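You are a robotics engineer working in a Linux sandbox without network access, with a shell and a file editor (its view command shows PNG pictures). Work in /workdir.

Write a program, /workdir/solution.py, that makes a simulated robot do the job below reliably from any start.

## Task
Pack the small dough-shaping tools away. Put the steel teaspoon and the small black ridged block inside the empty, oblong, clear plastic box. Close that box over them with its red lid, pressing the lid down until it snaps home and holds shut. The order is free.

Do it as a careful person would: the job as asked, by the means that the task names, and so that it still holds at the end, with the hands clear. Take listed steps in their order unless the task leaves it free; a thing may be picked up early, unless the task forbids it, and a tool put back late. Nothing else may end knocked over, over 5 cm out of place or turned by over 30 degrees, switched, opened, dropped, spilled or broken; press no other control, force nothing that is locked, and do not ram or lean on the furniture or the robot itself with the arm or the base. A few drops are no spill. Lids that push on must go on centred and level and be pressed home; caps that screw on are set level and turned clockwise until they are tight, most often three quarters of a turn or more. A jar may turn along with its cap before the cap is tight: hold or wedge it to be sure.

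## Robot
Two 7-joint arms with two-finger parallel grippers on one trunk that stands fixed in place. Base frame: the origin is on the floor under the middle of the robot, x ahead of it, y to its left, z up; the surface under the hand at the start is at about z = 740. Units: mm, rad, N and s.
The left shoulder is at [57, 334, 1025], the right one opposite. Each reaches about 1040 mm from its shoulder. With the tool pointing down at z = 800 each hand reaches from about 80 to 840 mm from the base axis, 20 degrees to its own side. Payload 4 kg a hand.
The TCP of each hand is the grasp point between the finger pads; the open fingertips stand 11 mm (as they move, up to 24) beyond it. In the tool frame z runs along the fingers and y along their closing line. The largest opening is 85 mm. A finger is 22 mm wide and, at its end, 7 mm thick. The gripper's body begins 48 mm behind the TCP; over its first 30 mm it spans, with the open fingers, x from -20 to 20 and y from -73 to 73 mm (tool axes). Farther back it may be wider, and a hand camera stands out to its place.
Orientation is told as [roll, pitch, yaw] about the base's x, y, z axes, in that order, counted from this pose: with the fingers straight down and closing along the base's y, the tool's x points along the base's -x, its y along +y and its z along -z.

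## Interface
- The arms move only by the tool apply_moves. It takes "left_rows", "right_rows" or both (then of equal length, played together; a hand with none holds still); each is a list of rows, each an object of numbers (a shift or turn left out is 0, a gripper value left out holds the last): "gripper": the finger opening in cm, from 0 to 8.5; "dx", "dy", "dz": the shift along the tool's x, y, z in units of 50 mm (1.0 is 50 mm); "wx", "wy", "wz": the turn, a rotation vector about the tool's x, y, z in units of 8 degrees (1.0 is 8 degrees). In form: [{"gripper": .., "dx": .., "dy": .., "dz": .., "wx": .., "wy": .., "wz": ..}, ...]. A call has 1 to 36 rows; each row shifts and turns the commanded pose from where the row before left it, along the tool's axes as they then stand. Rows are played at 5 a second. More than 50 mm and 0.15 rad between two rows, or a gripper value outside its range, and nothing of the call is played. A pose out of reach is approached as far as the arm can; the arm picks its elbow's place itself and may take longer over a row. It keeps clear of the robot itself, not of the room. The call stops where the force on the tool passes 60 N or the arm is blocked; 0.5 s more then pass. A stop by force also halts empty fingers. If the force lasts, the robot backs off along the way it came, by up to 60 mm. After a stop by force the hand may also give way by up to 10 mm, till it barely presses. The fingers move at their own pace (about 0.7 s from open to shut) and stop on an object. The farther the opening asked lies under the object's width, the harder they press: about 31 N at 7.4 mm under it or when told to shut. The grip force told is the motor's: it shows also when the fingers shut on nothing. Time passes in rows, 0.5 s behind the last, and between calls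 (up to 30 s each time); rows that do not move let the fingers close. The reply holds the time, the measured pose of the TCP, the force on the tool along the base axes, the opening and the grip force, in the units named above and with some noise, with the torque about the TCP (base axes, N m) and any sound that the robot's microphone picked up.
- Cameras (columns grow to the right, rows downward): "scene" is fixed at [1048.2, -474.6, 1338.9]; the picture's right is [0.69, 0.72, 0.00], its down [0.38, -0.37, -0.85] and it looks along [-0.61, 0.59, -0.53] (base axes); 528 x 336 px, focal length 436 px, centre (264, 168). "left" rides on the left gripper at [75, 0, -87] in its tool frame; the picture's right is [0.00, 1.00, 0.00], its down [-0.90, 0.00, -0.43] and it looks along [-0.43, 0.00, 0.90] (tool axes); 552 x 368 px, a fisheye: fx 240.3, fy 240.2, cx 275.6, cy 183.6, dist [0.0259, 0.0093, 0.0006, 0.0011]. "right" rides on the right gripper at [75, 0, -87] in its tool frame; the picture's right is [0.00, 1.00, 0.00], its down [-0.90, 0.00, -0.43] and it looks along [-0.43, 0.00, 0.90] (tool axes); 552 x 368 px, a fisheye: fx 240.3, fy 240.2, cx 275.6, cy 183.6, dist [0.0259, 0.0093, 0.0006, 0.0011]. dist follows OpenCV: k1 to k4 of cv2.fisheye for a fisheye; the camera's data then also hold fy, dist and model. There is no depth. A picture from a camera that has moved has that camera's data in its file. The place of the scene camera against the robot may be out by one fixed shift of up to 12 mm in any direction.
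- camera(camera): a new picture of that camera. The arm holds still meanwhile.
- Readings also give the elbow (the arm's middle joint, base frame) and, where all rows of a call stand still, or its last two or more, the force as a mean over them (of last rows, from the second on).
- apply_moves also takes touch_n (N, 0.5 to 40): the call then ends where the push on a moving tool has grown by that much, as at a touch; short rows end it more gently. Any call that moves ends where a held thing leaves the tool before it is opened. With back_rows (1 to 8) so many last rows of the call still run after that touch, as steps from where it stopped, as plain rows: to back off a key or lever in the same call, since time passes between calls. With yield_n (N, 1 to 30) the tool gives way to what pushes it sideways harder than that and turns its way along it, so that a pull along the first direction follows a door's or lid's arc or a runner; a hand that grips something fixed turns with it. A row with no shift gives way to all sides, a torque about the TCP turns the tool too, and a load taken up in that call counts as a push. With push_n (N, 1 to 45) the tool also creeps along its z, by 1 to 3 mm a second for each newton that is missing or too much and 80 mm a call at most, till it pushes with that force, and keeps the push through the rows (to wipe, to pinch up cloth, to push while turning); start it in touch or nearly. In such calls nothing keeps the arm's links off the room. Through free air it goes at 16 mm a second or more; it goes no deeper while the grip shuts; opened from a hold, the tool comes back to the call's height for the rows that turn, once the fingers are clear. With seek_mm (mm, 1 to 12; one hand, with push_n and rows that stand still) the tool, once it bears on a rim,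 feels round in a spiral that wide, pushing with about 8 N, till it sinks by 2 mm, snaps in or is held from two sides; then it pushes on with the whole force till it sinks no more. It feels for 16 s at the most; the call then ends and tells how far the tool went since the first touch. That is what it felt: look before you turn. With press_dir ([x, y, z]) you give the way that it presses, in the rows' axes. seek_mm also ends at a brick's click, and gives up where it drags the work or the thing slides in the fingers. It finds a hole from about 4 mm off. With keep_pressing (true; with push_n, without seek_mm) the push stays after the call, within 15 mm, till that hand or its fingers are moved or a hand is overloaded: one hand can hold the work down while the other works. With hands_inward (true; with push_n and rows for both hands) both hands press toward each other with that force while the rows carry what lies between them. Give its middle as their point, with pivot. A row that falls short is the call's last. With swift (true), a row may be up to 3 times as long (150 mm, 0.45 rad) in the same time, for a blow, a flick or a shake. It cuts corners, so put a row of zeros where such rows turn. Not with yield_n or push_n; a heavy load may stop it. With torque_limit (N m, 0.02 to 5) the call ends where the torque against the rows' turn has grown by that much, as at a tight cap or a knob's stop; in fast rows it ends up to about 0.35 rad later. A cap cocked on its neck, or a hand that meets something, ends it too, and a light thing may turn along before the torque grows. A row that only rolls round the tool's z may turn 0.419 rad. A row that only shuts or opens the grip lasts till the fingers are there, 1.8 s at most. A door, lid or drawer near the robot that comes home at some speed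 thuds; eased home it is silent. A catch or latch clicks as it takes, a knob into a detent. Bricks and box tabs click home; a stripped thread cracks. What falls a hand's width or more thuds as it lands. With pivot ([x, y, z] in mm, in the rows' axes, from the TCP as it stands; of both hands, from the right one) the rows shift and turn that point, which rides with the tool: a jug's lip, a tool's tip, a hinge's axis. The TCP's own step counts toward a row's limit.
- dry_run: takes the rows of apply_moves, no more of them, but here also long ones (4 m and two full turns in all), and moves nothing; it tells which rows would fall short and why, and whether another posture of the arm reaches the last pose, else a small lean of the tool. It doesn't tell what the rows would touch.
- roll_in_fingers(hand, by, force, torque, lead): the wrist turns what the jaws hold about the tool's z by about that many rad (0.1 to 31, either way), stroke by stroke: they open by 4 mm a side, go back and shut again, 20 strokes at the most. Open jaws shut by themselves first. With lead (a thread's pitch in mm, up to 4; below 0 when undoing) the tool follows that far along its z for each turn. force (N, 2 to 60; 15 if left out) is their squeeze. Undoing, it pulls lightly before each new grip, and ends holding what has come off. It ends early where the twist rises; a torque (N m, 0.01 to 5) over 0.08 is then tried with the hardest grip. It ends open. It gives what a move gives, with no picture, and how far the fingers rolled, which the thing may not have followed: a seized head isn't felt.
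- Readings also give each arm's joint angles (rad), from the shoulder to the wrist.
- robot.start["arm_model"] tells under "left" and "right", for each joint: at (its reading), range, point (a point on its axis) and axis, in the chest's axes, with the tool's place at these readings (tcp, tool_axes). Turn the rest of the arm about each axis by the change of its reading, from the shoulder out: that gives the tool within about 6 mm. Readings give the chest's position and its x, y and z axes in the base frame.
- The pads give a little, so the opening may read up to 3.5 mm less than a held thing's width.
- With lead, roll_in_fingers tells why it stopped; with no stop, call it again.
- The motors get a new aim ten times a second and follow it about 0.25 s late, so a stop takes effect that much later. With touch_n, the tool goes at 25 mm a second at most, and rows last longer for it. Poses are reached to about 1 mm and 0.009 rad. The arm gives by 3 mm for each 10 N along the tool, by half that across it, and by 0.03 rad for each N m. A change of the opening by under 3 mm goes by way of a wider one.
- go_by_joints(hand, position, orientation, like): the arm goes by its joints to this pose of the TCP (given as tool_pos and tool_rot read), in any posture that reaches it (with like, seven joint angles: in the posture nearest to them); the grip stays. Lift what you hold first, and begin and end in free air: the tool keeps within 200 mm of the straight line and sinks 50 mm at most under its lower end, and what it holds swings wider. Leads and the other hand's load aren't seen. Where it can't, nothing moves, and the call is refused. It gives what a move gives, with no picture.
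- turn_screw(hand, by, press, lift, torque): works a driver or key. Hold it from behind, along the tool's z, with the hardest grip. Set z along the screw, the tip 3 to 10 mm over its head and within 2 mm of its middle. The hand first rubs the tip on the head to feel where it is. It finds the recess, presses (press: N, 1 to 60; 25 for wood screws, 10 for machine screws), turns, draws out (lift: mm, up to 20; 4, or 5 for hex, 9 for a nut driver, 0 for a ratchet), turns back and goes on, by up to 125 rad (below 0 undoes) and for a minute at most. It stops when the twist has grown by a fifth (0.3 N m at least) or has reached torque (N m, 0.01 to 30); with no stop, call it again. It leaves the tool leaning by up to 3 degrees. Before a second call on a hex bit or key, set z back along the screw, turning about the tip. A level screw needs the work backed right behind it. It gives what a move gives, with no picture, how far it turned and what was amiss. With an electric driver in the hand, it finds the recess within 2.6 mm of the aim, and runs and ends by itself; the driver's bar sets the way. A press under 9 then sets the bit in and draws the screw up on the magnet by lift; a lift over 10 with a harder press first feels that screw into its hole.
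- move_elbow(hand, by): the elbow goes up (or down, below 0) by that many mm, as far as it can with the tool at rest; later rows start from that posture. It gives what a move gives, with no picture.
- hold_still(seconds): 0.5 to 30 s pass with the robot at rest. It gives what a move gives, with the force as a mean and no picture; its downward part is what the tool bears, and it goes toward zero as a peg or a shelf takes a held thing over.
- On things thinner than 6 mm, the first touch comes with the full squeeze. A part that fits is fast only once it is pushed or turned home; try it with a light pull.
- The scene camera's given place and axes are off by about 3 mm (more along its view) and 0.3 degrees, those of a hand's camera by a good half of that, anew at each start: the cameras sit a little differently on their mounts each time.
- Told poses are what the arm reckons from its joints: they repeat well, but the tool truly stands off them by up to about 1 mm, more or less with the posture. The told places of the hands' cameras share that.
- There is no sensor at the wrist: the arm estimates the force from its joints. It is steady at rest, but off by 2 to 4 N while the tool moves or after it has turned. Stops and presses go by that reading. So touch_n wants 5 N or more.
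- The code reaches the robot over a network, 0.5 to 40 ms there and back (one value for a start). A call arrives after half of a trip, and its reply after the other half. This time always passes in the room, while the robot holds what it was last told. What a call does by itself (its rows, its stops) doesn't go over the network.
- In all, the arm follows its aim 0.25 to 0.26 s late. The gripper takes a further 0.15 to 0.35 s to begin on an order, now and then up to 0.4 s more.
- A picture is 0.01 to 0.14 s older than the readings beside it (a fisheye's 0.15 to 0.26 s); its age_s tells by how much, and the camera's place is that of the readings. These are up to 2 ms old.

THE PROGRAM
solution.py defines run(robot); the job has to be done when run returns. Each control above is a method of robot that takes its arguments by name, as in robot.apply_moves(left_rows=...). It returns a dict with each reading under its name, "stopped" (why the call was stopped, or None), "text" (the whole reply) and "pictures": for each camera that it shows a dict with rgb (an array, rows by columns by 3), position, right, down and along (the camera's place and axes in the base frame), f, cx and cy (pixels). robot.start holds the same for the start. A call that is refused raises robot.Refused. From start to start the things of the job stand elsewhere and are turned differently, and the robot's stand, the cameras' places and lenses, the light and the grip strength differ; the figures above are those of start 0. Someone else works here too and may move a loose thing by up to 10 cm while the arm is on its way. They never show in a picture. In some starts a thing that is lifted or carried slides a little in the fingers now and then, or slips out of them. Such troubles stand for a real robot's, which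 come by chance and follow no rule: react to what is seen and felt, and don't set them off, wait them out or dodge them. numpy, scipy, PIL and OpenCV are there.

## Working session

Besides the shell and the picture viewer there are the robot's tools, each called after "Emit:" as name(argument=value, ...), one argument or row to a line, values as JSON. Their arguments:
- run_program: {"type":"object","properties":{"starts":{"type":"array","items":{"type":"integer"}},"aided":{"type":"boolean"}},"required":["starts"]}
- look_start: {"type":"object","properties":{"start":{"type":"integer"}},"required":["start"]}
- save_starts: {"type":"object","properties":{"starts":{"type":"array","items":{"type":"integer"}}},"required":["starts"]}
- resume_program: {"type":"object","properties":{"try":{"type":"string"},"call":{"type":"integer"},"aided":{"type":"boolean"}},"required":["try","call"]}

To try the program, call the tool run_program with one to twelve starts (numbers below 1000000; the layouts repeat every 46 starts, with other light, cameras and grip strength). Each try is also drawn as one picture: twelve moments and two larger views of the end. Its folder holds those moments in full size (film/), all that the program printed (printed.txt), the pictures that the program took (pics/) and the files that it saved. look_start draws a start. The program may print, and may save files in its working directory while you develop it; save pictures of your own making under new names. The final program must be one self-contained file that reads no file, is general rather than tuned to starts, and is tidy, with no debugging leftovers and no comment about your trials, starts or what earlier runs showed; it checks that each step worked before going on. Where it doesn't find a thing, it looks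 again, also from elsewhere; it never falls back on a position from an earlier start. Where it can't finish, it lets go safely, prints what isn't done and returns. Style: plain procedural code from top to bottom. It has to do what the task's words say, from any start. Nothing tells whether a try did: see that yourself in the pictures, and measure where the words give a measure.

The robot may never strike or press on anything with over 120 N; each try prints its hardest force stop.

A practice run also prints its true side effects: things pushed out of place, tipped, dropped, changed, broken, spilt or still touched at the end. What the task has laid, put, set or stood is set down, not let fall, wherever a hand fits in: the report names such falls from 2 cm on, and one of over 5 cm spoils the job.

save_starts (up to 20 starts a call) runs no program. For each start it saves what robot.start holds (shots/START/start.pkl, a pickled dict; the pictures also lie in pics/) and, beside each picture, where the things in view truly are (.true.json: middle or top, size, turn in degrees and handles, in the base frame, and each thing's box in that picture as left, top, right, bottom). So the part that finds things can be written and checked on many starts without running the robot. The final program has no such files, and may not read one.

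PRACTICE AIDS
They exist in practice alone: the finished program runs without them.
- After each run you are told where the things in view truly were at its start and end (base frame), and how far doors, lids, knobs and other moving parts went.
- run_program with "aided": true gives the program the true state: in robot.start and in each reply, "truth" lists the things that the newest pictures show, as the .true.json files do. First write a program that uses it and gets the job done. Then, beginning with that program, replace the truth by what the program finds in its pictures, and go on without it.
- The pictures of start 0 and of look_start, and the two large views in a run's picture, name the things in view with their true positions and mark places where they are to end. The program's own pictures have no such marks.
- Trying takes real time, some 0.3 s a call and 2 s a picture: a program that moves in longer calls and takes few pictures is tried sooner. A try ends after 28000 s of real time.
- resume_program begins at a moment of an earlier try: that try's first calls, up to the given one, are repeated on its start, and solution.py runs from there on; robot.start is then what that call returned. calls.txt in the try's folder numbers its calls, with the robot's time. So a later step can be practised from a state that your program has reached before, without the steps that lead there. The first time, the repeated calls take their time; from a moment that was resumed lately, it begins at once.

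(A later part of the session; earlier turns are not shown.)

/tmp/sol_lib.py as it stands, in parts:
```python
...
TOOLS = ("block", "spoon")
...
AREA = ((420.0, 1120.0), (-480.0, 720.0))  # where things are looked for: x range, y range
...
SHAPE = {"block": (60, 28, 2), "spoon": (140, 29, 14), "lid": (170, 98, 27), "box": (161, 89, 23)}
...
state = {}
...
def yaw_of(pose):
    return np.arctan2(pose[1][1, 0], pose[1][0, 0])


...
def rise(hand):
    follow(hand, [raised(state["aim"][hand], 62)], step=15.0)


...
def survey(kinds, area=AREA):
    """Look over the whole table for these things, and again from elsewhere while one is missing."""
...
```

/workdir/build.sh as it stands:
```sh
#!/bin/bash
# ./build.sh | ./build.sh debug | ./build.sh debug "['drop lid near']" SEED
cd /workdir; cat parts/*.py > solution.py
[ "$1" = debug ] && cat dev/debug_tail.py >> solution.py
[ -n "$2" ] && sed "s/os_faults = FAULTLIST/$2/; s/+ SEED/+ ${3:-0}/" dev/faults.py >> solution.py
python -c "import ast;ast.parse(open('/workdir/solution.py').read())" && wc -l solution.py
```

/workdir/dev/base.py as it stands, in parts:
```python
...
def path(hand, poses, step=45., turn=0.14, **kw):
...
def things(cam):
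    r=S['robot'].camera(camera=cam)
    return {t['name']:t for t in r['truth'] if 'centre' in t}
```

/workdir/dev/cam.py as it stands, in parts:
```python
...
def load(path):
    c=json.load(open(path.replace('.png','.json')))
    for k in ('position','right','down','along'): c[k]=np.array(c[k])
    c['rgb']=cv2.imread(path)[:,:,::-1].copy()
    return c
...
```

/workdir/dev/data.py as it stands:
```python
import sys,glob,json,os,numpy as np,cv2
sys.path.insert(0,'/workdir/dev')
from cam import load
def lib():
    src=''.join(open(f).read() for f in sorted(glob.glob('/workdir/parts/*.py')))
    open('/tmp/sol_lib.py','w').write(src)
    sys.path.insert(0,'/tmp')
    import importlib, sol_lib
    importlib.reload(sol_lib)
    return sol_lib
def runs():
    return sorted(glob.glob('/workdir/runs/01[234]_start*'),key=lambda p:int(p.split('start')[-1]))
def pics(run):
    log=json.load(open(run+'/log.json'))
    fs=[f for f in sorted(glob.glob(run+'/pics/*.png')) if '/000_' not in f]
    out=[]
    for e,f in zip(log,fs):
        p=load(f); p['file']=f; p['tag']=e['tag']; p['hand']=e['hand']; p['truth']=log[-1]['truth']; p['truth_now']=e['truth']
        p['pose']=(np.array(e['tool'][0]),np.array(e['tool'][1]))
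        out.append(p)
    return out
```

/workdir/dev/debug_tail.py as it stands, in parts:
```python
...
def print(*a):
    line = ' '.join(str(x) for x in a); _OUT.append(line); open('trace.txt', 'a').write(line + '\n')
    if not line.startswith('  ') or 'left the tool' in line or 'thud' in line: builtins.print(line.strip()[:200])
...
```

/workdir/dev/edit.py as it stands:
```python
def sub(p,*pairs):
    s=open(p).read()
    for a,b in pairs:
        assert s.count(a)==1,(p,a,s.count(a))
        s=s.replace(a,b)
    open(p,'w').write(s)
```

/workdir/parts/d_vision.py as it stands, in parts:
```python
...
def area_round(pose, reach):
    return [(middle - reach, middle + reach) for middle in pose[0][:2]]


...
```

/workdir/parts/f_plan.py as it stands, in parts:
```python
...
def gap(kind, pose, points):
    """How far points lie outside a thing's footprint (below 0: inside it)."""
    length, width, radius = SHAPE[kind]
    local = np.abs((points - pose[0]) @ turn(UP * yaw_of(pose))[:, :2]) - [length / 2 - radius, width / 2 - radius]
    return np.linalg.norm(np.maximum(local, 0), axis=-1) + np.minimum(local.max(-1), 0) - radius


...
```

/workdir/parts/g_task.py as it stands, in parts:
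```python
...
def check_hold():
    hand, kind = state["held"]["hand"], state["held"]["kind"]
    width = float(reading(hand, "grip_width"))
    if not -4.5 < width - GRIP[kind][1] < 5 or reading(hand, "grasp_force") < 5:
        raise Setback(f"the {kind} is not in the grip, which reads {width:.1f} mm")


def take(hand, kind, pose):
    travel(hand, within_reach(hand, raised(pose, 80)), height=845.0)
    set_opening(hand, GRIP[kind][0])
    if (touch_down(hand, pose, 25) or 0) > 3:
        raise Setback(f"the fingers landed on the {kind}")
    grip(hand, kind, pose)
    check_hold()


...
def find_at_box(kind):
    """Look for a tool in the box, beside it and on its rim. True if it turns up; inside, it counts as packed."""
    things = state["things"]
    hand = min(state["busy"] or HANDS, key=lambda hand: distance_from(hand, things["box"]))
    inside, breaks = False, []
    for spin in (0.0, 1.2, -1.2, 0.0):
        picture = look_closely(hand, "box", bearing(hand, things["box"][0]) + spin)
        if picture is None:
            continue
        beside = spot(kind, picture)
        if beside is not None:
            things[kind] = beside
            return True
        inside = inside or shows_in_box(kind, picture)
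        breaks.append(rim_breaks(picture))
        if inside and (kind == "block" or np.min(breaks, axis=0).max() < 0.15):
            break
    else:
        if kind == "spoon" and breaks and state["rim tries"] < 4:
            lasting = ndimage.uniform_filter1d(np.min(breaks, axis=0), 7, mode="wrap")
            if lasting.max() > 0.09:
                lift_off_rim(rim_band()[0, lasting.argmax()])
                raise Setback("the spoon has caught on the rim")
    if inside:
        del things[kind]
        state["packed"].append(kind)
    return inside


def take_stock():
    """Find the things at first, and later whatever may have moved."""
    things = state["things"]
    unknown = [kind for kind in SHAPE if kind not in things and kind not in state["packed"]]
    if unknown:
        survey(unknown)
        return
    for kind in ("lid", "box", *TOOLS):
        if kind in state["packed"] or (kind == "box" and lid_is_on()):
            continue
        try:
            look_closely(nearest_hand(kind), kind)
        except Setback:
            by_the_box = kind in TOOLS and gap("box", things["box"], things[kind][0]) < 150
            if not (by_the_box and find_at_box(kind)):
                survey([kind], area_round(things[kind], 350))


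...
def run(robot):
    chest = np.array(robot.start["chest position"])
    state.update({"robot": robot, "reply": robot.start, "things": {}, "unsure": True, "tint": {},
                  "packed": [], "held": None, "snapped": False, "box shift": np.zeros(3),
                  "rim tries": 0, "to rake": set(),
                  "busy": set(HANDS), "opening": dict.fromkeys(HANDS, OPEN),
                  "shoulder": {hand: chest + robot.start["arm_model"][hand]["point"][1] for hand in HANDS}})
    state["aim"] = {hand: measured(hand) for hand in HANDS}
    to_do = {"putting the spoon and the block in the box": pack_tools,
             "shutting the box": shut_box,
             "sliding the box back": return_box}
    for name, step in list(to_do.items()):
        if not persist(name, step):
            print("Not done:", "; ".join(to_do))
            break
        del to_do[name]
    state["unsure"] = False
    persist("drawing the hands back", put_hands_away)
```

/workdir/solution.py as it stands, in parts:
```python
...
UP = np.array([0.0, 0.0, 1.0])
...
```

```bash
cd /workdir && ls runs/048_start101 && head -30 runs/048_start101/calls.txt | cut -c1-250 && cat dev/debug_tail.py && cat dev/edit.py
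```

```text
calls.txt
film
film.png
log.json
pics
printed.txt
solution.py
trace.txt
1 5.9 s apply_moves
2 11.8 s apply_moves
3 12.6 s apply_moves
4 12.6 s camera
5 15.5 s apply_moves
6 15.5 s camera
7 18.4 s apply_moves
8 18.4 s camera
9 23.9 s apply_moves
10 25.7 s apply_moves
11 26.4 s apply_moves
12 26.4 s camera
13 29.8 s apply_moves
14 29.8 s camera
15 33.6 s apply_moves
16 33.6 s camera
17 39.4 s apply_moves
18 42.5 s apply_moves
19 42.5 s camera
20 45.5 s apply_moves
21 47.0 s apply_moves
22 48.1 s apply_moves
23 50.0 s apply_moves
24 51.4 s apply_moves
25 57.9 s apply_moves
26 59.6 s apply_moves
27 61.1 s apply_moves
28 63.1 s apply_moves
29 64.6 s apply_moves
30 64.6 s camera


# ================================================================ DEBUG WRAPPER
import json, time, pickle
np.set_printoptions(precision=1, suppress=True, linewidth=200)
_N = {'block': 'small ridged block', 'spoon': 'teaspoon', 'lid': 'lid', 'box': 'food box'}
_T = {}; _LOG = []
def _truth(r):
    for t in r.get('truth') or []:
        if 'centre' in t: _T[t['name']] = t
def _err(kind, pose):
    t = _T.get(_N[kind])
    if pose is None or t is None: return f"{kind} None (true {t and t['centre']})"
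    m = 360 if kind in ('spoon', 'lid') else 180
    return f"{kind} at {pose[0]} yaw {np.degrees(yaw_of(pose)):.0f} err {(pose[0]-t['centre'])[:2]} {(np.degrees(yaw_of(pose))-t['yaw']+m/2)%m-m/2:.1f} truez {t['centre'][2]} tilt {t['tilt']}"
class _R:
    def __init__(s, r): s.r = r; s.start = r.start; s.Refused = r.Refused; s.n = 0; _truth(r.start)
    def __getattr__(s, name):
        f = getattr(s.r, name)
        def g(**kw):
            s.n += 1
            r = f(**kw); _truth(r)
            heard = [l for l in r['text'].split('\n') if 'heard' in l or 'sound' in l]
            h = 'left' if 'left_rows' in kw else 'right'
            if r.get('stopped') or heard: print(f"      #{s.n} t={r.get('clock')} {h} stop={str(r['stopped']).replace('the force on the tool changed by as much as was asked','TOUCH').split(';')[0][11:90]} {heard} F={r[h+'_contact_force']} w={r[h+'_grip_width']}")
            if name == 'camera':
                h = kw['camera']
                _LOG.append(dict(n=s.n, hand=h, truth=dict(_T), pos=list(reading(h,'tool_pos')), rot=list(reading(h,'tool_rot')), width=float(reading(h,'grip_width')), held=state['held'] and [state['held']['kind'], state['held']['in hand'][0].tolist(), state['held']['in hand'][1].tolist()], things={k: [v[0].tolist(), v[1].tolist()] for k, v in state['things'].items()}))
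                json.dump(_LOG, open('log.json', 'w'))
            return r
        return g
def _wrap(name, after):
    f = globals()[name]
    def g(*a, **k):
        r = f(*a, **k); after(r, *a, **k); return r
    globals()[name] = g
def _p(*a): print(f"  #{state['robot'].n}", *a)
_wrap('survey', lambda r, kinds, *a: [_p('survey', _err(k, state['things'][k])) for k in kinds] + [_p('edge', near_edge())])
_wrap('spot', lambda r, kind, p: _p('spot', _err(kind, r)))
_wrap('measure', lambda r, hand, kind: _p('MEASURE', hand, _err(kind, state['things'][kind])))
_wrap('packing_plan', lambda r, kind: r and _p('plan', kind, r))
_wrap('rearranging_plan', lambda r, kinds: _p('rearrange', kinds, r))
_wrap('lid_in_hand', lambda r, hand: _p('in hand', r[0], np.degrees(Rotation.from_matrix(r[1]@LID_IN_HAND[1].T).as_rotvec()), 'F', reading(hand,'contact_force'), 'dz %.1f'%(measured(hand)[0][2]-state['aim'][hand][0][2]), 'lid z %.1f'%compose(measured(hand),r)[0][2], _err('lid',compose(measured(hand),r))))
_wrap('shift_thing', lambda r, kind, s: _p('shifted', kind, s, 'box shift', state['box shift']))
_wrap('touch', lambda r, kind, s: _p('touch', kind, r[0], 'lean %.0f' % np.degrees(np.arccos(min(1,-r[1][1][2, 2])))))
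_wrap('touch_down', lambda r, hand, *a: _p('touch_down', r, 'z %.1f' % measured(hand)[0][2], 'w', reading(hand, 'grip_width')))
_wrap('grip', lambda r, hand, kind, p: _p('grip', hand, kind, reading(hand, 'grip_width')))
_wrap('shut_box', lambda r: lid_leans() and _p('LEANS'))
_wrap('rim_breaks', lambda r, p: _p('rim breaks %.2f at %d' % (r.max(), r.argmax())))
_wrap('rim_plan', lambda r, c, deep: _p('rim plan', c, deep, r and (r[0], r[1][0])))
_wrap('release', lambda r: _p('released', [measured(h)[0] for h in state['busy']]))
_wrap('shows_in_box', lambda r, kind, p: _p('in box', kind, r))
import builtins
_OUT = []
def print(*a):
    line = ' '.join(str(x) for x in a); _OUT.append(line); open('trace.txt', 'a').write(line + '\n')
    if not line.startswith('  ') or 'left the tool' in line or 'thud' in line: builtins.print(line.strip()[:200])
def _flush(): pass
_run = run
def run(robot):
    t0 = time.process_time()
    _run(_R(robot))
    _flush()
    print('END clock', state['reply'].get('clock'), 'calls', state['robot'].n, 'cpu %.0f' % (time.process_time() - t0))
def sub(p,*pairs):
    s=open(p).read()
    for a,b in pairs:
        assert s.count(a)==1,(p,a,s.count(a))
        s=s.replace(a,b)
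    open(p,'w').write(s)
```

```bash
cd /workdir && python - <<'E'
import sys; sys.path.insert(0,'dev')
from edit import sub
sub('parts/g_task.py',
 ('''            by_the_box = kind in TOOLS and gap("box", things["box"], things[kind][0]) < 150
''','''            by_the_box = kind in state["taken"] and gap("box", things["box"], things[kind][0]) < 150
'''),
 ('''    take(hand, kind, pose)
    rise(hand)
    pose = hover_over_box''','''    take(hand, kind, pose)
    state["taken"].add(kind)
    rise(hand)
    pose = hover_over_box'''),
 ('''"rim tries": 0, "to rake": set(),''','''"taken": set(), "to rake": set(), "rim tries": 0,'''))
E
./build.sh debug; awk 'length>120' parts/*.py | head
```

```text
1429 solution.py
```

Emit:
run_program(
  starts=[30,31,32,33,34,35],
)

```text
start 30: the program ran to its end; ended at 260 s after 145 calls; force stops 0; side effects: none; picture: runs/049_start30/film.png
truly, at the start (base frame, mm): teaspoon middle [726.0, 267.0, 747.0], turned 105.0 degrees; food box top [756.0, 34.0, 744.0], turned 123.0 degrees; small ridged block middle [891.0, 258.0, 746.0], turned -87.0 degrees; food box middle [756.0, 34.0, 770.0], turned 123.0 degrees; lid middle [780.0, -220.0, 753.0], turned -90.0 degrees
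truly, at the end (base frame, mm): teaspoon middle [749.0, 31.0, 751.0], turned 122.0 degrees; food box top [747.0, 29.0, 744.0], turned 122.0 degrees; food box middle [747.0, 29.0, 770.0], turned 122.0 degrees
END clock 260.2 calls 145 cpu 29

start 31: the program ran to its end; ended at 791 s after 543 calls; force stops 0; side effects: none; picture: runs/049_start31/film.png
truly, at the start (base frame, mm): teaspoon middle [665.0, 502.0, 747.0], turned 19.0 degrees; food box top [686.0, 108.0, 744.0], turned 178.0 degrees; small ridged block middle [777.0, 320.0, 746.0], turned -144.0 degrees; food box middle [686.0, 108.0, 770.0], turned 178.0 degrees; lid middle [680.0, -220.0, 753.0], turned -90.0 degrees
truly, at the end (base frame, mm): teaspoon middle [724.0, 488.0, 747.0], turned 14.0 degrees; food box top [686.0, 108.0, 744.0], turned 178.0 degrees; small ridged block middle [686.0, 106.0, 750.0], turned 175.0 degrees; food box middle [686.0, 108.0, 770.0], turned 178.0 degrees; lid middle [680.0, -220.0, 753.0], turned -90.0 degrees
While putting the spoon and the block in the box: the spoon is not in the grip, which reads 0.0 mm
#59 t=118.7 left stop=row 5 (left hand): the held thing left the tool [] F=[-0.2, -1.6, -1.2] w=0.0
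While putting the spoon and the block in the box: the spoon is not in the grip, which reads 0.0 mm
While putting the spoon and the block in the box: can't find the spoon
While putting the spoon and the block in the box: can't find the spoon
While putting the spoon and the block in the box: can't find the spoon
While putting the spoon and the block in the box: can't find the spoon
While putting the spoon and the block in the box: can't find the spoon
While putting the spoon and the block in the box: can't find the spoon
While putting the spoon and the block in the box: can't find the spoon
While putting the spoon and the block in the box: can't find the spoon
Not done: putting the spoon and the block in the box; shutting the box; sliding the box back
END clock 791.1 calls 543 cpu 107

start 32: the program ran to its end; ended at 224 s after 118 calls; force stops 0; side effects: none; picture: runs/049_start32/film.png
truly, at the start (base frame, mm): teaspoon middle [630.0, 285.0, 747.0], turned 1.0 degrees; food box top [635.0, 7.0, 744.0], turned -121.0 degrees; small ridged block middle [922.0, -19.0, 746.0], turned 109.0 degrees; food box middle [635.0, 7.0, 770.0], turned -121.0 degrees
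truly, at the end (base frame, mm): teaspoon middle [641.0, 12.0, 751.0], turned 56.0 degrees; food box top [639.0, 13.0, 744.0], turned -122.0 degrees; food box middle [639.0, 13.0, 770.0], turned -122.0 degrees; lid middle [639.0, 13.0, 799.0], turned 58.0 degrees
END clock 224.2 calls 118 cpu 26

start 33: the program ran to its end; ended at 342 s after 196 calls; force stops 0; side effects: none; picture: runs/049_start33/film.png
truly, at the start (base frame, mm): teaspoon middle [759.0, 276.0, 747.0], turned 73.0 degrees; food box top [978.0, 70.0, 744.0], turned -42.0 degrees; small ridged block middle [698.0, 366.0, 746.0], turned -88.0 degrees; food box middle [978.0, 70.0, 770.0], turned -42.0 degrees
truly, at the end (base frame, mm): food box middle [969.0, 70.0, 770.0], turned -44.0 degrees
#35 t=80.8 left stop=row 5 (left hand): the held thing left the tool [] F=[-0.1, 0.7, 0.5] w=0.0
While putting the spoon and the block in the box: the block is not in the grip, which reads 0.0 mm
While putting the spoon and the block in the box: the spoon is not in the grip, which reads 0.0 mm
END clock 341.9 calls 196 cpu 34

start 34: the program ran to its end; ended at 258 s after 144 calls; force stops 0; side effects: none; picture: runs/049_start34/film.png
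truly, at the start (base frame, mm): teaspoon middle [871.0, 259.0, 747.0], turned -145.0 degrees; food box top [807.0, 56.0, 744.0], turned 59.0 degrees; small ridged block middle [738.0, 395.0, 746.0], turned 164.0 degrees; food box middle [807.0, 56.0, 770.0], turned 59.0 degrees
truly, at the end (base frame, mm): teaspoon middle [799.0, 57.0, 757.0], turned -123.0 degrees; food box top [799.0, 58.0, 744.0], turned 60.0 degrees; food box middle [799.0, 58.0, 770.0], turned 60.0 degrees
END clock 258.0 calls 144 cpu 30

start 35: the program ran to its end; ended at 238 s after 131 calls; force stops 0; side effects: none; picture: runs/049_start35/film.png
truly, at the start (base frame, mm): teaspoon middle [730.0, 266.0, 747.0], turned -2.0 degrees; food box top [914.0, 150.0, 744.0], turned 1.0 degrees; small ridged block middle [802.0, 478.0, 746.0], turned 157.0 degrees; food box middle [914.0, 150.0, 770.0], turned 1.0 degrees
truly, at the end (base frame, mm): small ridged block middle [909.0, 140.0, 750.0], turned 0.0 degrees; food box middle [906.0, 150.0, 770.0], turned 3.0 degrees
END clock 237.8 calls 131 cpu 30
```

View /workdir/runs/049_start31/film.png

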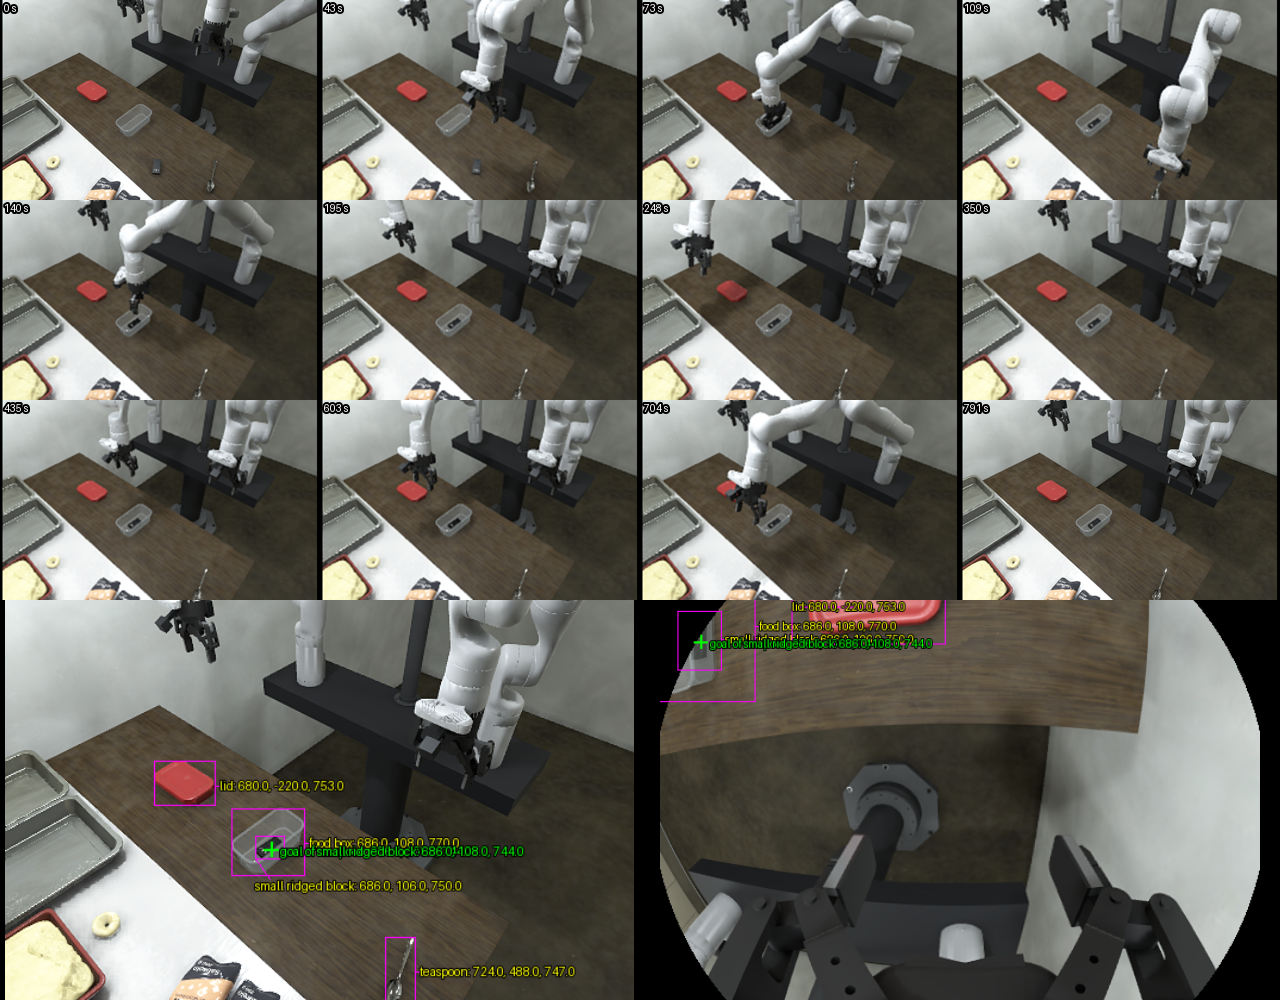

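```bash
cd /workdir && head -70 runs/049_start31/trace.txt | cut -c1-200; cat dev/show_c.py; cat dev/show_layers.py; cat dev/evalset.py
```

```text
  #15 survey block None (true None)
  #15 survey spoon None (true None)
  #15 survey lid None (true None)
  #15 survey box None (true None)
  #15 edge 506.0
  #15 plan block ('left', 0.0, 1, 0)
  #17 spot block None (true None)
  #21 touch_down None z 760.5 w 80.3
  #22 grip left block 61.5
  #25 spot box None (true None)
      #28 t=72.9 left stop=row 17 (left hand): TOUCH [] F=[0.7, -0.2, 1.8] w=61.5
  #28 touch_down 0.3807727854401719 z 764.9 w 61.5
  #29 released [array([686.8, 107.8, 764.9])]
  #33 spot box None (true None)
  #33 spot block None (true None)
  #33 in box block True
  #33 rim breaks 0.09 at 72
  #33 plan spoon ('left', 0.0, 0, 1)
  #35 spot spoon None (true None)
  #39 touch_down None z 765.9 w 36.5
  #40 grip left spoon 0.0
While putting the spoon and the block in the box: the spoon is not in the grip, which reads 0.0 mm
  #41 released [array([667. , 502.3, 765.9])]
  #45 spot lid None (true None)
  #49 spot box None (true None)
  #51 spot spoon None (true None)
  #51 plan spoon ('left', 0.0, 0, 1)
  #53 spot spoon None (true None)
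  #57 touch_down None z 765.8 w 36.5
  #58 grip left spoon 6.4
      #59 t=118.7 left stop=row 5 (left hand): the held thing left the tool [] F=[-0.2, -1.6, -1.2] w=0.0
While putting the spoon and the block in the box: the spoon is not in the grip, which reads 0.0 mm
  #61 released [array([659.8, 107.8, 845.4])]
  #64 spot lid None (true None)
  #68 spot box None (true None)
  #70 spot spoon None (true None)
  #72 spot spoon None (true None)
  #74 spot spoon None (true None)
  #76 spot box None (true None)
  #76 spot spoon None (true None)
  #76 in box spoon False
  #76 rim breaks 0.08 at 71
  #78 spot box None (true None)
  #78 spot spoon None (true None)
  #78 in box spoon False
  #78 rim breaks 0.07 at 69
  #80 spot box None (true None)
  #80 spot spoon None (true None)
  #80 in box spoon False
  #80 rim breaks 0.07 at 18
  #82 spot box None (true None)
  #82 spot spoon None (true None)
  #82 in box spoon False
  #82 rim breaks 0.07 at 72
While putting the spoon and the block in the box: can't find the spoon
  #125 spot lid None (true None)
  #128 spot box None (true None)
  #130 spot spoon None (true None)
  #132 spot spoon None (true None)
  #134 spot spoon None (true None)
  #136 spot box None (true None)
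  #136 spot spoon None (true None)
  #136 in box spoon False
  #136 rim breaks 0.08 at 72
  #138 spot box None (true None)
  #138 spot spoon None (true None)
  #138 in box spoon False
  #138 rim breaks 0.07 at 69
  #140 spot box None (true None)
  #140 spot spoon None (true None)
# usage: show_c.py centrekind half run_start:n ...  crops round a thing's true place, spoon's true middle marked
import sys; sys.path.insert(0,'/workdir/dev')
from evalset import *
L=lib(); ims=[]; kind=sys.argv[1]; half=int(sys.argv[2])
for a in sys.argv[3:]:
    run,n=a.split(':')[:2]; run=run.replace('_','_start')
    P=list(load_run(L,'/workdir/runs/'+run)); p=min(P,key=lambda p:abs(p['n']-int(n)))
    c=np.array(p['truth'][kind]['centre']) if a.count(':')==1 else np.r_[eval(a.split(':')[2]),747.]
    u,v=L.project(p,c).astype(int); im=cv2.copyMakeBorder(p['rgb'][:,:,::-1].copy(),half,half,half,half,0)[max(v,0):v+2*half,max(u,0):u+2*half]
    im=cv2.resize(im,(300,300),interpolation=cv2.INTER_CUBIC); cv2.putText(im,a.split(':')[0]+':'+str(p['n']),(3,12),0,0.45,(0,255,255)); ims.append(im)
while len(ims)%4: ims.append(ims[0]*0)
cv2.imwrite('/tmp/m.png',np.vstack([np.hstack(ims[i:i+4]) for i in range(0,len(ims),4)]))
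# usage: show_layers.py kind run:n ...
import sys; sys.path.insert(0,'/workdir/dev')
from evalset import *
L=lib(); rows=[]; kind=sys.argv[1]
for a in sys.argv[2:]:
    run,n=a.split(':')
    p=[p for p in load_run(L,'/workdir/runs/'+run) if p['n']==int(n)][0]
    x,y,z=p['truth'][kind]['centre']; area=((x-130,x+130),(y-130,y+130)); h=L.HEIGHT[kind]
    v=L.layers(p,h,area); c,_=L.plan_view(p,h,area)
    ims=[np.clip(np.exp(c)-4,0,255).astype(np.uint8)[:,:,::-1]]+[np.dstack([(v[k]*255).astype(np.uint8)]*3) for k in ({'box':('seen','rim','grey','wood','pale'),'lid':('seen','red','grey','wood','thing')}.get(kind,('seen','steel','thing','wood','grey')))]
    rows.append(cv2.resize(np.hstack(ims),None,fx=1.6,fy=1.6)); print(a,p['wood'],p['mat'])
cv2.imwrite('/tmp/m.png',np.vstack(rows))
import sys; sys.path.insert(0,'/workdir/dev')
from data import *
from scipy.spatial.transform import Rotation
N={'block':'small ridged block','spoon':'teaspoon','lid':'lid','box':'food box'}
def load_run(L,run):
    log=json.load(open(run+'/log.json')); L.state['tint']={}
    fs=[f for f in sorted(glob.glob(run+'/pics/*.png'),key=lambda f:int(os.path.basename(f).split('_')[0])) if '/000_' not in f]
    for e,f in zip(log,fs):
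        if 'tool' in e: pose=(np.array(e['tool'][0]),np.array(e['tool'][1])); w=85; held=None
        else: pose=(np.array(e['pos']),Rotation.from_euler('xyz',e['rot']).as_matrix()@L.TOOL_DOWN); w=e['width']; held=e['held']
        if isinstance(held,str): continue
        p=L.prepare(e['hand'],load(f),pose,w); p['whole']=p['clear'].copy()
        if held: L.cover(p,L.BULK[held[0]],L.compose(pose,(np.array(held[1]),np.array(held[2]))))
        T=dict(log[-1]['truth']) if 'tool' in e else {}
        T.update(e['truth'])
        p.update(file=f,pose=pose,held=held,truth={k:T[n] for k,n in N.items() if n in T},tag=e.get('tag'),n=e.get('n'),hand=e['hand'],things=e.get('things'),run=os.path.basename(run))
        yield p
def all_runs(pat='0*'):
    return [r for r in sorted(glob.glob(f'/workdir/runs/{pat}_start*')) if os.path.exists(r+'/log.json') and int(os.path.basename(r)[:3])>=12 and os.path.basename(r)[:3] not in ('015','016','017')]
```

```bash
cd /workdir && python - <<'E'
import json
log=json.load(open('runs/049_start31/log.json'))
for e in log:
    if e['n'] in (35,45,49,51,53,64): print(e['n'], {k:[round(x) for x in v[0]] for k,v in e['things'].items()})
E
python dev/show_c.py spoon 130 049_31:35:665,502 049_31:51:665,502 049_31:53:665,502; for s in 30 32 33 34 35; do echo == $s; grep -E "heard|snap|While|thud" runs/049_start$s/trace.txt | cut -c1-170; done
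```

```text
35 {'lid': [683, -221, 753], 'box': [686, 107, 801], 'spoon': [667, 499, 747]}
45 {'lid': [683, -221, 753], 'box': [686, 107, 801], 'spoon': [667, 502, 747]}
49 {'lid': [682, -220, 753], 'box': [686, 107, 801], 'spoon': [667, 502, 747]}
51 {'lid': [682, -220, 753], 'box': [686, 107, 801], 'spoon': [667, 502, 747]}
53 {'lid': [682, -220, 753], 'box': [686, 107, 801], 'spoon': [730, 484, 747]}
64 {'lid': [682, -220, 753], 'box': [686, 107, 801], 'spoon': [660, 107, 747]}
== 30
      #129 t=233.7 right stop= ['heard: snap'] F=[-4.5, -0.8, 15.9] w=0.0
== 32
      #116 t=219.3 left stop= ['heard: snap'] F=[-3.5, 1.5, 16.0] w=0.0
== 33
While putting the spoon and the block in the box: the block is not in the grip, which reads 0.0 mm
While putting the spoon and the block in the box: the spoon is not in the grip, which reads 0.0 mm
      #181 t=314.8 left stop= ['heard: snap'] F=[-5.1, 1.6, 15.0] w=0.0
== 34
      #129 t=235.1 left stop= ['heard: snap'] F=[-6.7, 0.9, 13.8] w=0.0
== 35
      #116 t=213.3 left stop= ['heard: snap'] F=[-4.0, 0.3, 15.0] w=0.0
```

View /tmp/m.png

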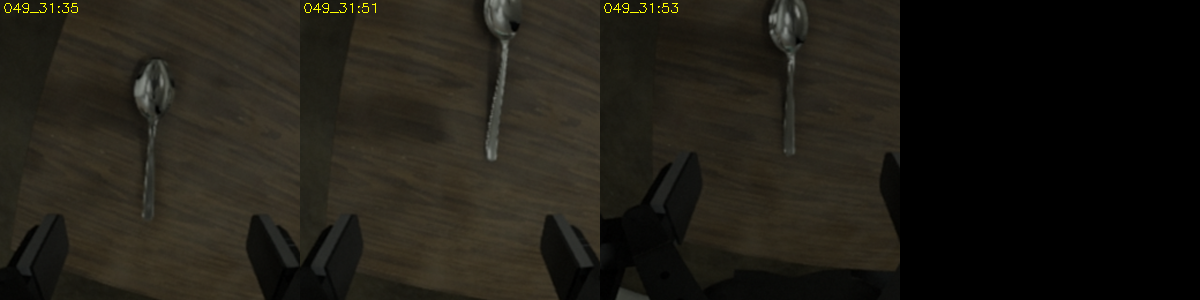

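```bash
cd /workdir && python - <<'E'
import sys; sys.path.insert(0,'dev')
from edit import sub
sub('parts/g_task.py',
 ('''def take_stock():
    """Find the things at first, and later whatever may have moved."""
''','''def find_again(kind):
    """Look for a thing that has gone: at the box, then round its last place, the next time on the whole table."""
    last = state["things"][kind]
    by_the_box = kind in state["taken"] and gap("box", state["things"]["box"], last[0]) < 150
    if not (by_the_box and find_at_box(kind)):
        area = AREA if kind in state["missing"] else area_round(last, 350)
        state["missing"].add(kind)
        survey([kind], area)
    state["missing"].discard(kind)


def take_stock():
    """Find the things at first, and later whatever may have moved."""
'''),
 ('''            by_the_box = kind in state["taken"] and gap("box", things["box"], things[kind][0]) < 150
            if not (by_the_box and find_at_box(kind)):
                survey([kind], area_round(things[kind], 350))
''','''            find_again(kind)
'''),
 ('''    things = state["things"]
    unknown = [kind for kind in SHAPE if kind not in things and kind not in state["packed"]]
''','''    unknown = [kind for kind in SHAPE if kind not in state["things"] and kind not in state["packed"]]
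'''),
 ('''    rise(hand)
    pose = hover_over_box''','''    rise(hand)
    check_hold()
    pose = hover_over_box'''),
 ('''"taken": set(), "to rake": set(),''','''"taken": set(), "missing": set(), "to rake": set(),'''))
sub('dev/debug_tail.py',('''    if pose is None or t is None: return''','''    if pose is not None and t is None: return f"{kind} at {pose[0]} yaw {np.degrees(yaw_of(pose)):.0f}"
    if pose is None or t is None: return'''))
E
./build.sh debug; cat dev/faults.py; python - <<'E'
import cv2,numpy as np
ims=[cv2.imread(f'/workdir/runs/049_start{s}/film.png')[600:,:636] for s in (30,32,33,34,35)]
ims.append(ims[0]*0)
cv2.imwrite('/tmp/m.png',np.vstack([np.hstack(ims[i:i+2]) for i in (0,2,4)]))
E
```

```text
1439 solution.py


# ================================================================ FAULT INJECTION (practice only)
_FAULTS = os_faults = FAULTLIST
_rng = None; _F = {}
_run2 = run
def run(robot):
    global _rng
    _rng = np.random.default_rng(int(robot.start['pictures']['scene']['rgb'][::7, ::7].sum()) + SEED)
    _F.update(name=_FAULTS[_rng.integers(len(_FAULTS))], left=1, u=_rng.random())
    _run2(robot)
def _offset(kind, lo, hi):
    a, d = _rng.uniform(0, 2*np.pi), _rng.uniform(lo, hi)
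    v = heading(a) * d; p = state['things'][kind]
    state['things'][kind] = p[0] + v, p[1]
    _F['left'] -= 1; print(f"FAULT #{state['robot'].n} {_F['name']}: {kind} believed off by {v @ p[1]} (own axes)")
_play = play
def play(hand, rows, **o):
    h = state['held']
    if _F['left'] and h and _F['name'].startswith('drop ' + h['kind']) and len(rows) > 1 and measured(hand)[0][2] > 785:
        goal = state['aim'][hand]; now = measured(hand)
        d = [gap('box', state['things']['box'], compose((now[0] + (goal[0]-now[0])*s, goal[1] if s > .5 else now[1]), h['in hand'])[0]) for s in np.linspace(0, 1, len(rows))]
        limit = {'rim': -30 + 45*_F['u'], 'near': -30 + 80*_F['u'], 'far': 60 + 150*_F['u']}[_F['name'].split()[2]]
        hit = [i for i, v in enumerate(d) if v < limit]
        if hit:
            i = max(0, hit[0] - 1); rows = [dict(r) for r in rows]; rows[i]['gripper'] = min(8.5, GRIP[h['kind']][1]/10 + 2.5)
            _F['left'] -= 1; print(f"FAULT #{state['robot'].n} {_F['name']} at gap {d[hit[0]]:.0f}")
            _play(hand, rows[:i+3], **o); _play(hand, [{}]*3); _play(hand, [{'gripper': 0}])
            state['aim'][hand] = measured(hand)
            return 'the held thing left the tool (injected)'
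    return _play(hand, rows, **o)
_hover = hover_over_box
def hover_over_box(hand, kind, pitch, flip):
    pose = _hover(hand, kind, pitch, flip)
    if _F['left'] and _F['name'] == 'box off ' + kind:
        before = state['things']['box'][0]; _offset('box', 25, 100)
        return pose[0] + state['things']['box'][0] - before, pose[1]
    return pose
_past = look_past_lid
def look_past_lid(hand, direction):
    _past(hand, direction)
    if _F['left'] and _F['name'] == 'box off lid': _offset('box', 15, 100)
    if _F['left'] and _F['name'] == 'box nudged lid': _offset('box', 5, 14)
_take_lid = take_lid
def take_lid(hand):
    if _F['left'] and _F['name'] == 'lid off': _offset('lid', 10, 70)
    return _take_lid(hand)
_take = take
def take(hand, kind, pose):
    if _F['left'] and _F['name'] == kind + ' off':
        before = state['things'][kind][0]; _offset(kind, 12, 50); pose = pose[0] + state['things'][kind][0] - before, pose[1]
    return _take(hand, kind, pose)
```

View /tmp/m.png

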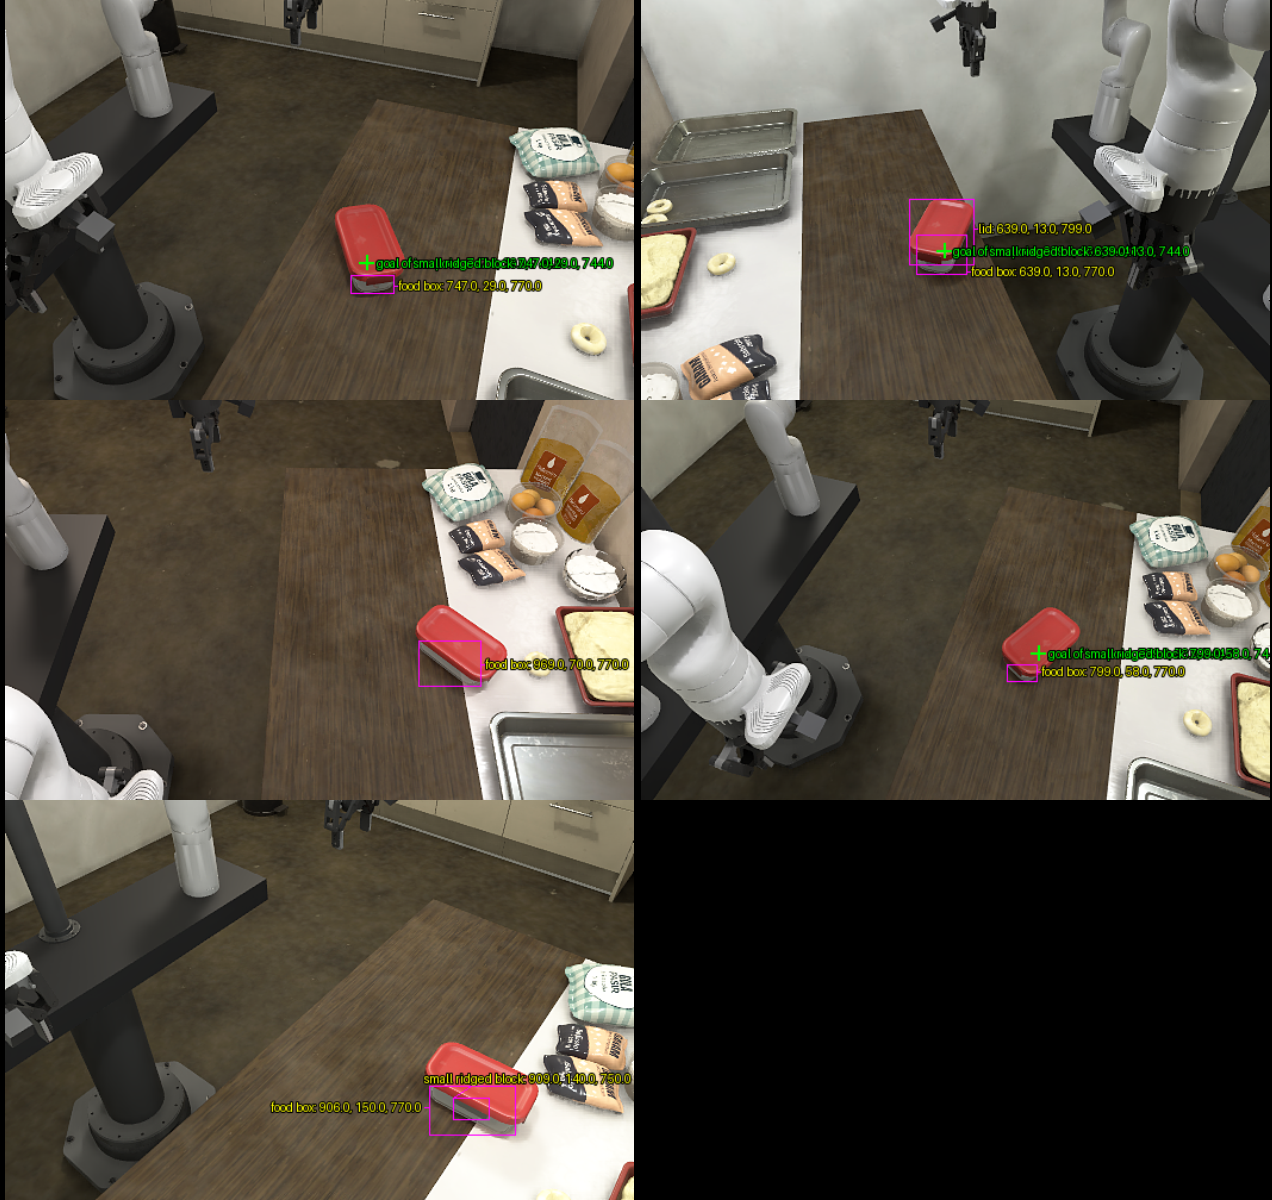

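```bash
cd /workdir && cat dev/resume.sh && dev/resume.sh "['block']" "" && cat >> solution.py <<'E'

_sv = survey
def survey(kinds, *a):
    _sv(kinds, *a)
    if len(kinds) > 1:
        state["things"]["spoon"] = state["things"]["box"][0] - UP * 54, state["things"]["box"][1]
        state["taken"].add("spoon")
E
```

```text
#!/bin/bash
# dev/resume.sh "['block']" ["python line"] : debug build for resume_program, with these tools packed
cd /workdir; ./build.sh debug
cat >> solution.py <<PY

_stock0 = take_stock
def take_stock():
    if not state['things']:
        state['packed'] = list($1); state['opening'] = dict.fromkeys(HANDS); $2
    return _stock0()
PY
1439 solution.py
```

Emit:
resume_program(
  try="runs/049_start31",
  call=61,
)

```text
start 31: the program ran to its end; ended at 406 s after 170 calls; force stops 0; side effects: none; picture: runs/050_start31/film.png
truly, at the start (base frame, mm): teaspoon middle [665.0, 502.0, 747.0], turned 19.0 degrees; food box top [686.0, 108.0, 744.0], turned 178.0 degrees; small ridged block middle [777.0, 320.0, 746.0], turned -144.0 degrees; food box middle [686.0, 108.0, 770.0], turned 178.0 degrees; lid middle [680.0, -220.0, 753.0], turned -90.0 degrees
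truly, at the end (base frame, mm): teaspoon middle [692.0, 108.0, 757.0], turned -6.0 degrees; food box top [691.0, 109.0, 744.0], turned 178.0 degrees; small ridged block middle [686.0, 108.0, 750.0], turned 174.0 degrees; food box middle [691.0, 109.0, 770.0], turned 178.0 degrees; lid middle [691.0, 109.0, 799.0], turned -2.0 degrees
While putting the spoon and the block in the box: no hand can bring the spoon to the box
While putting the spoon and the block in the box: can't find the spoon
END clock 406.4 calls 170 cpu 51
```

```bash
cd /workdir && ./build.sh debug
```

```text
1439 solution.py
```

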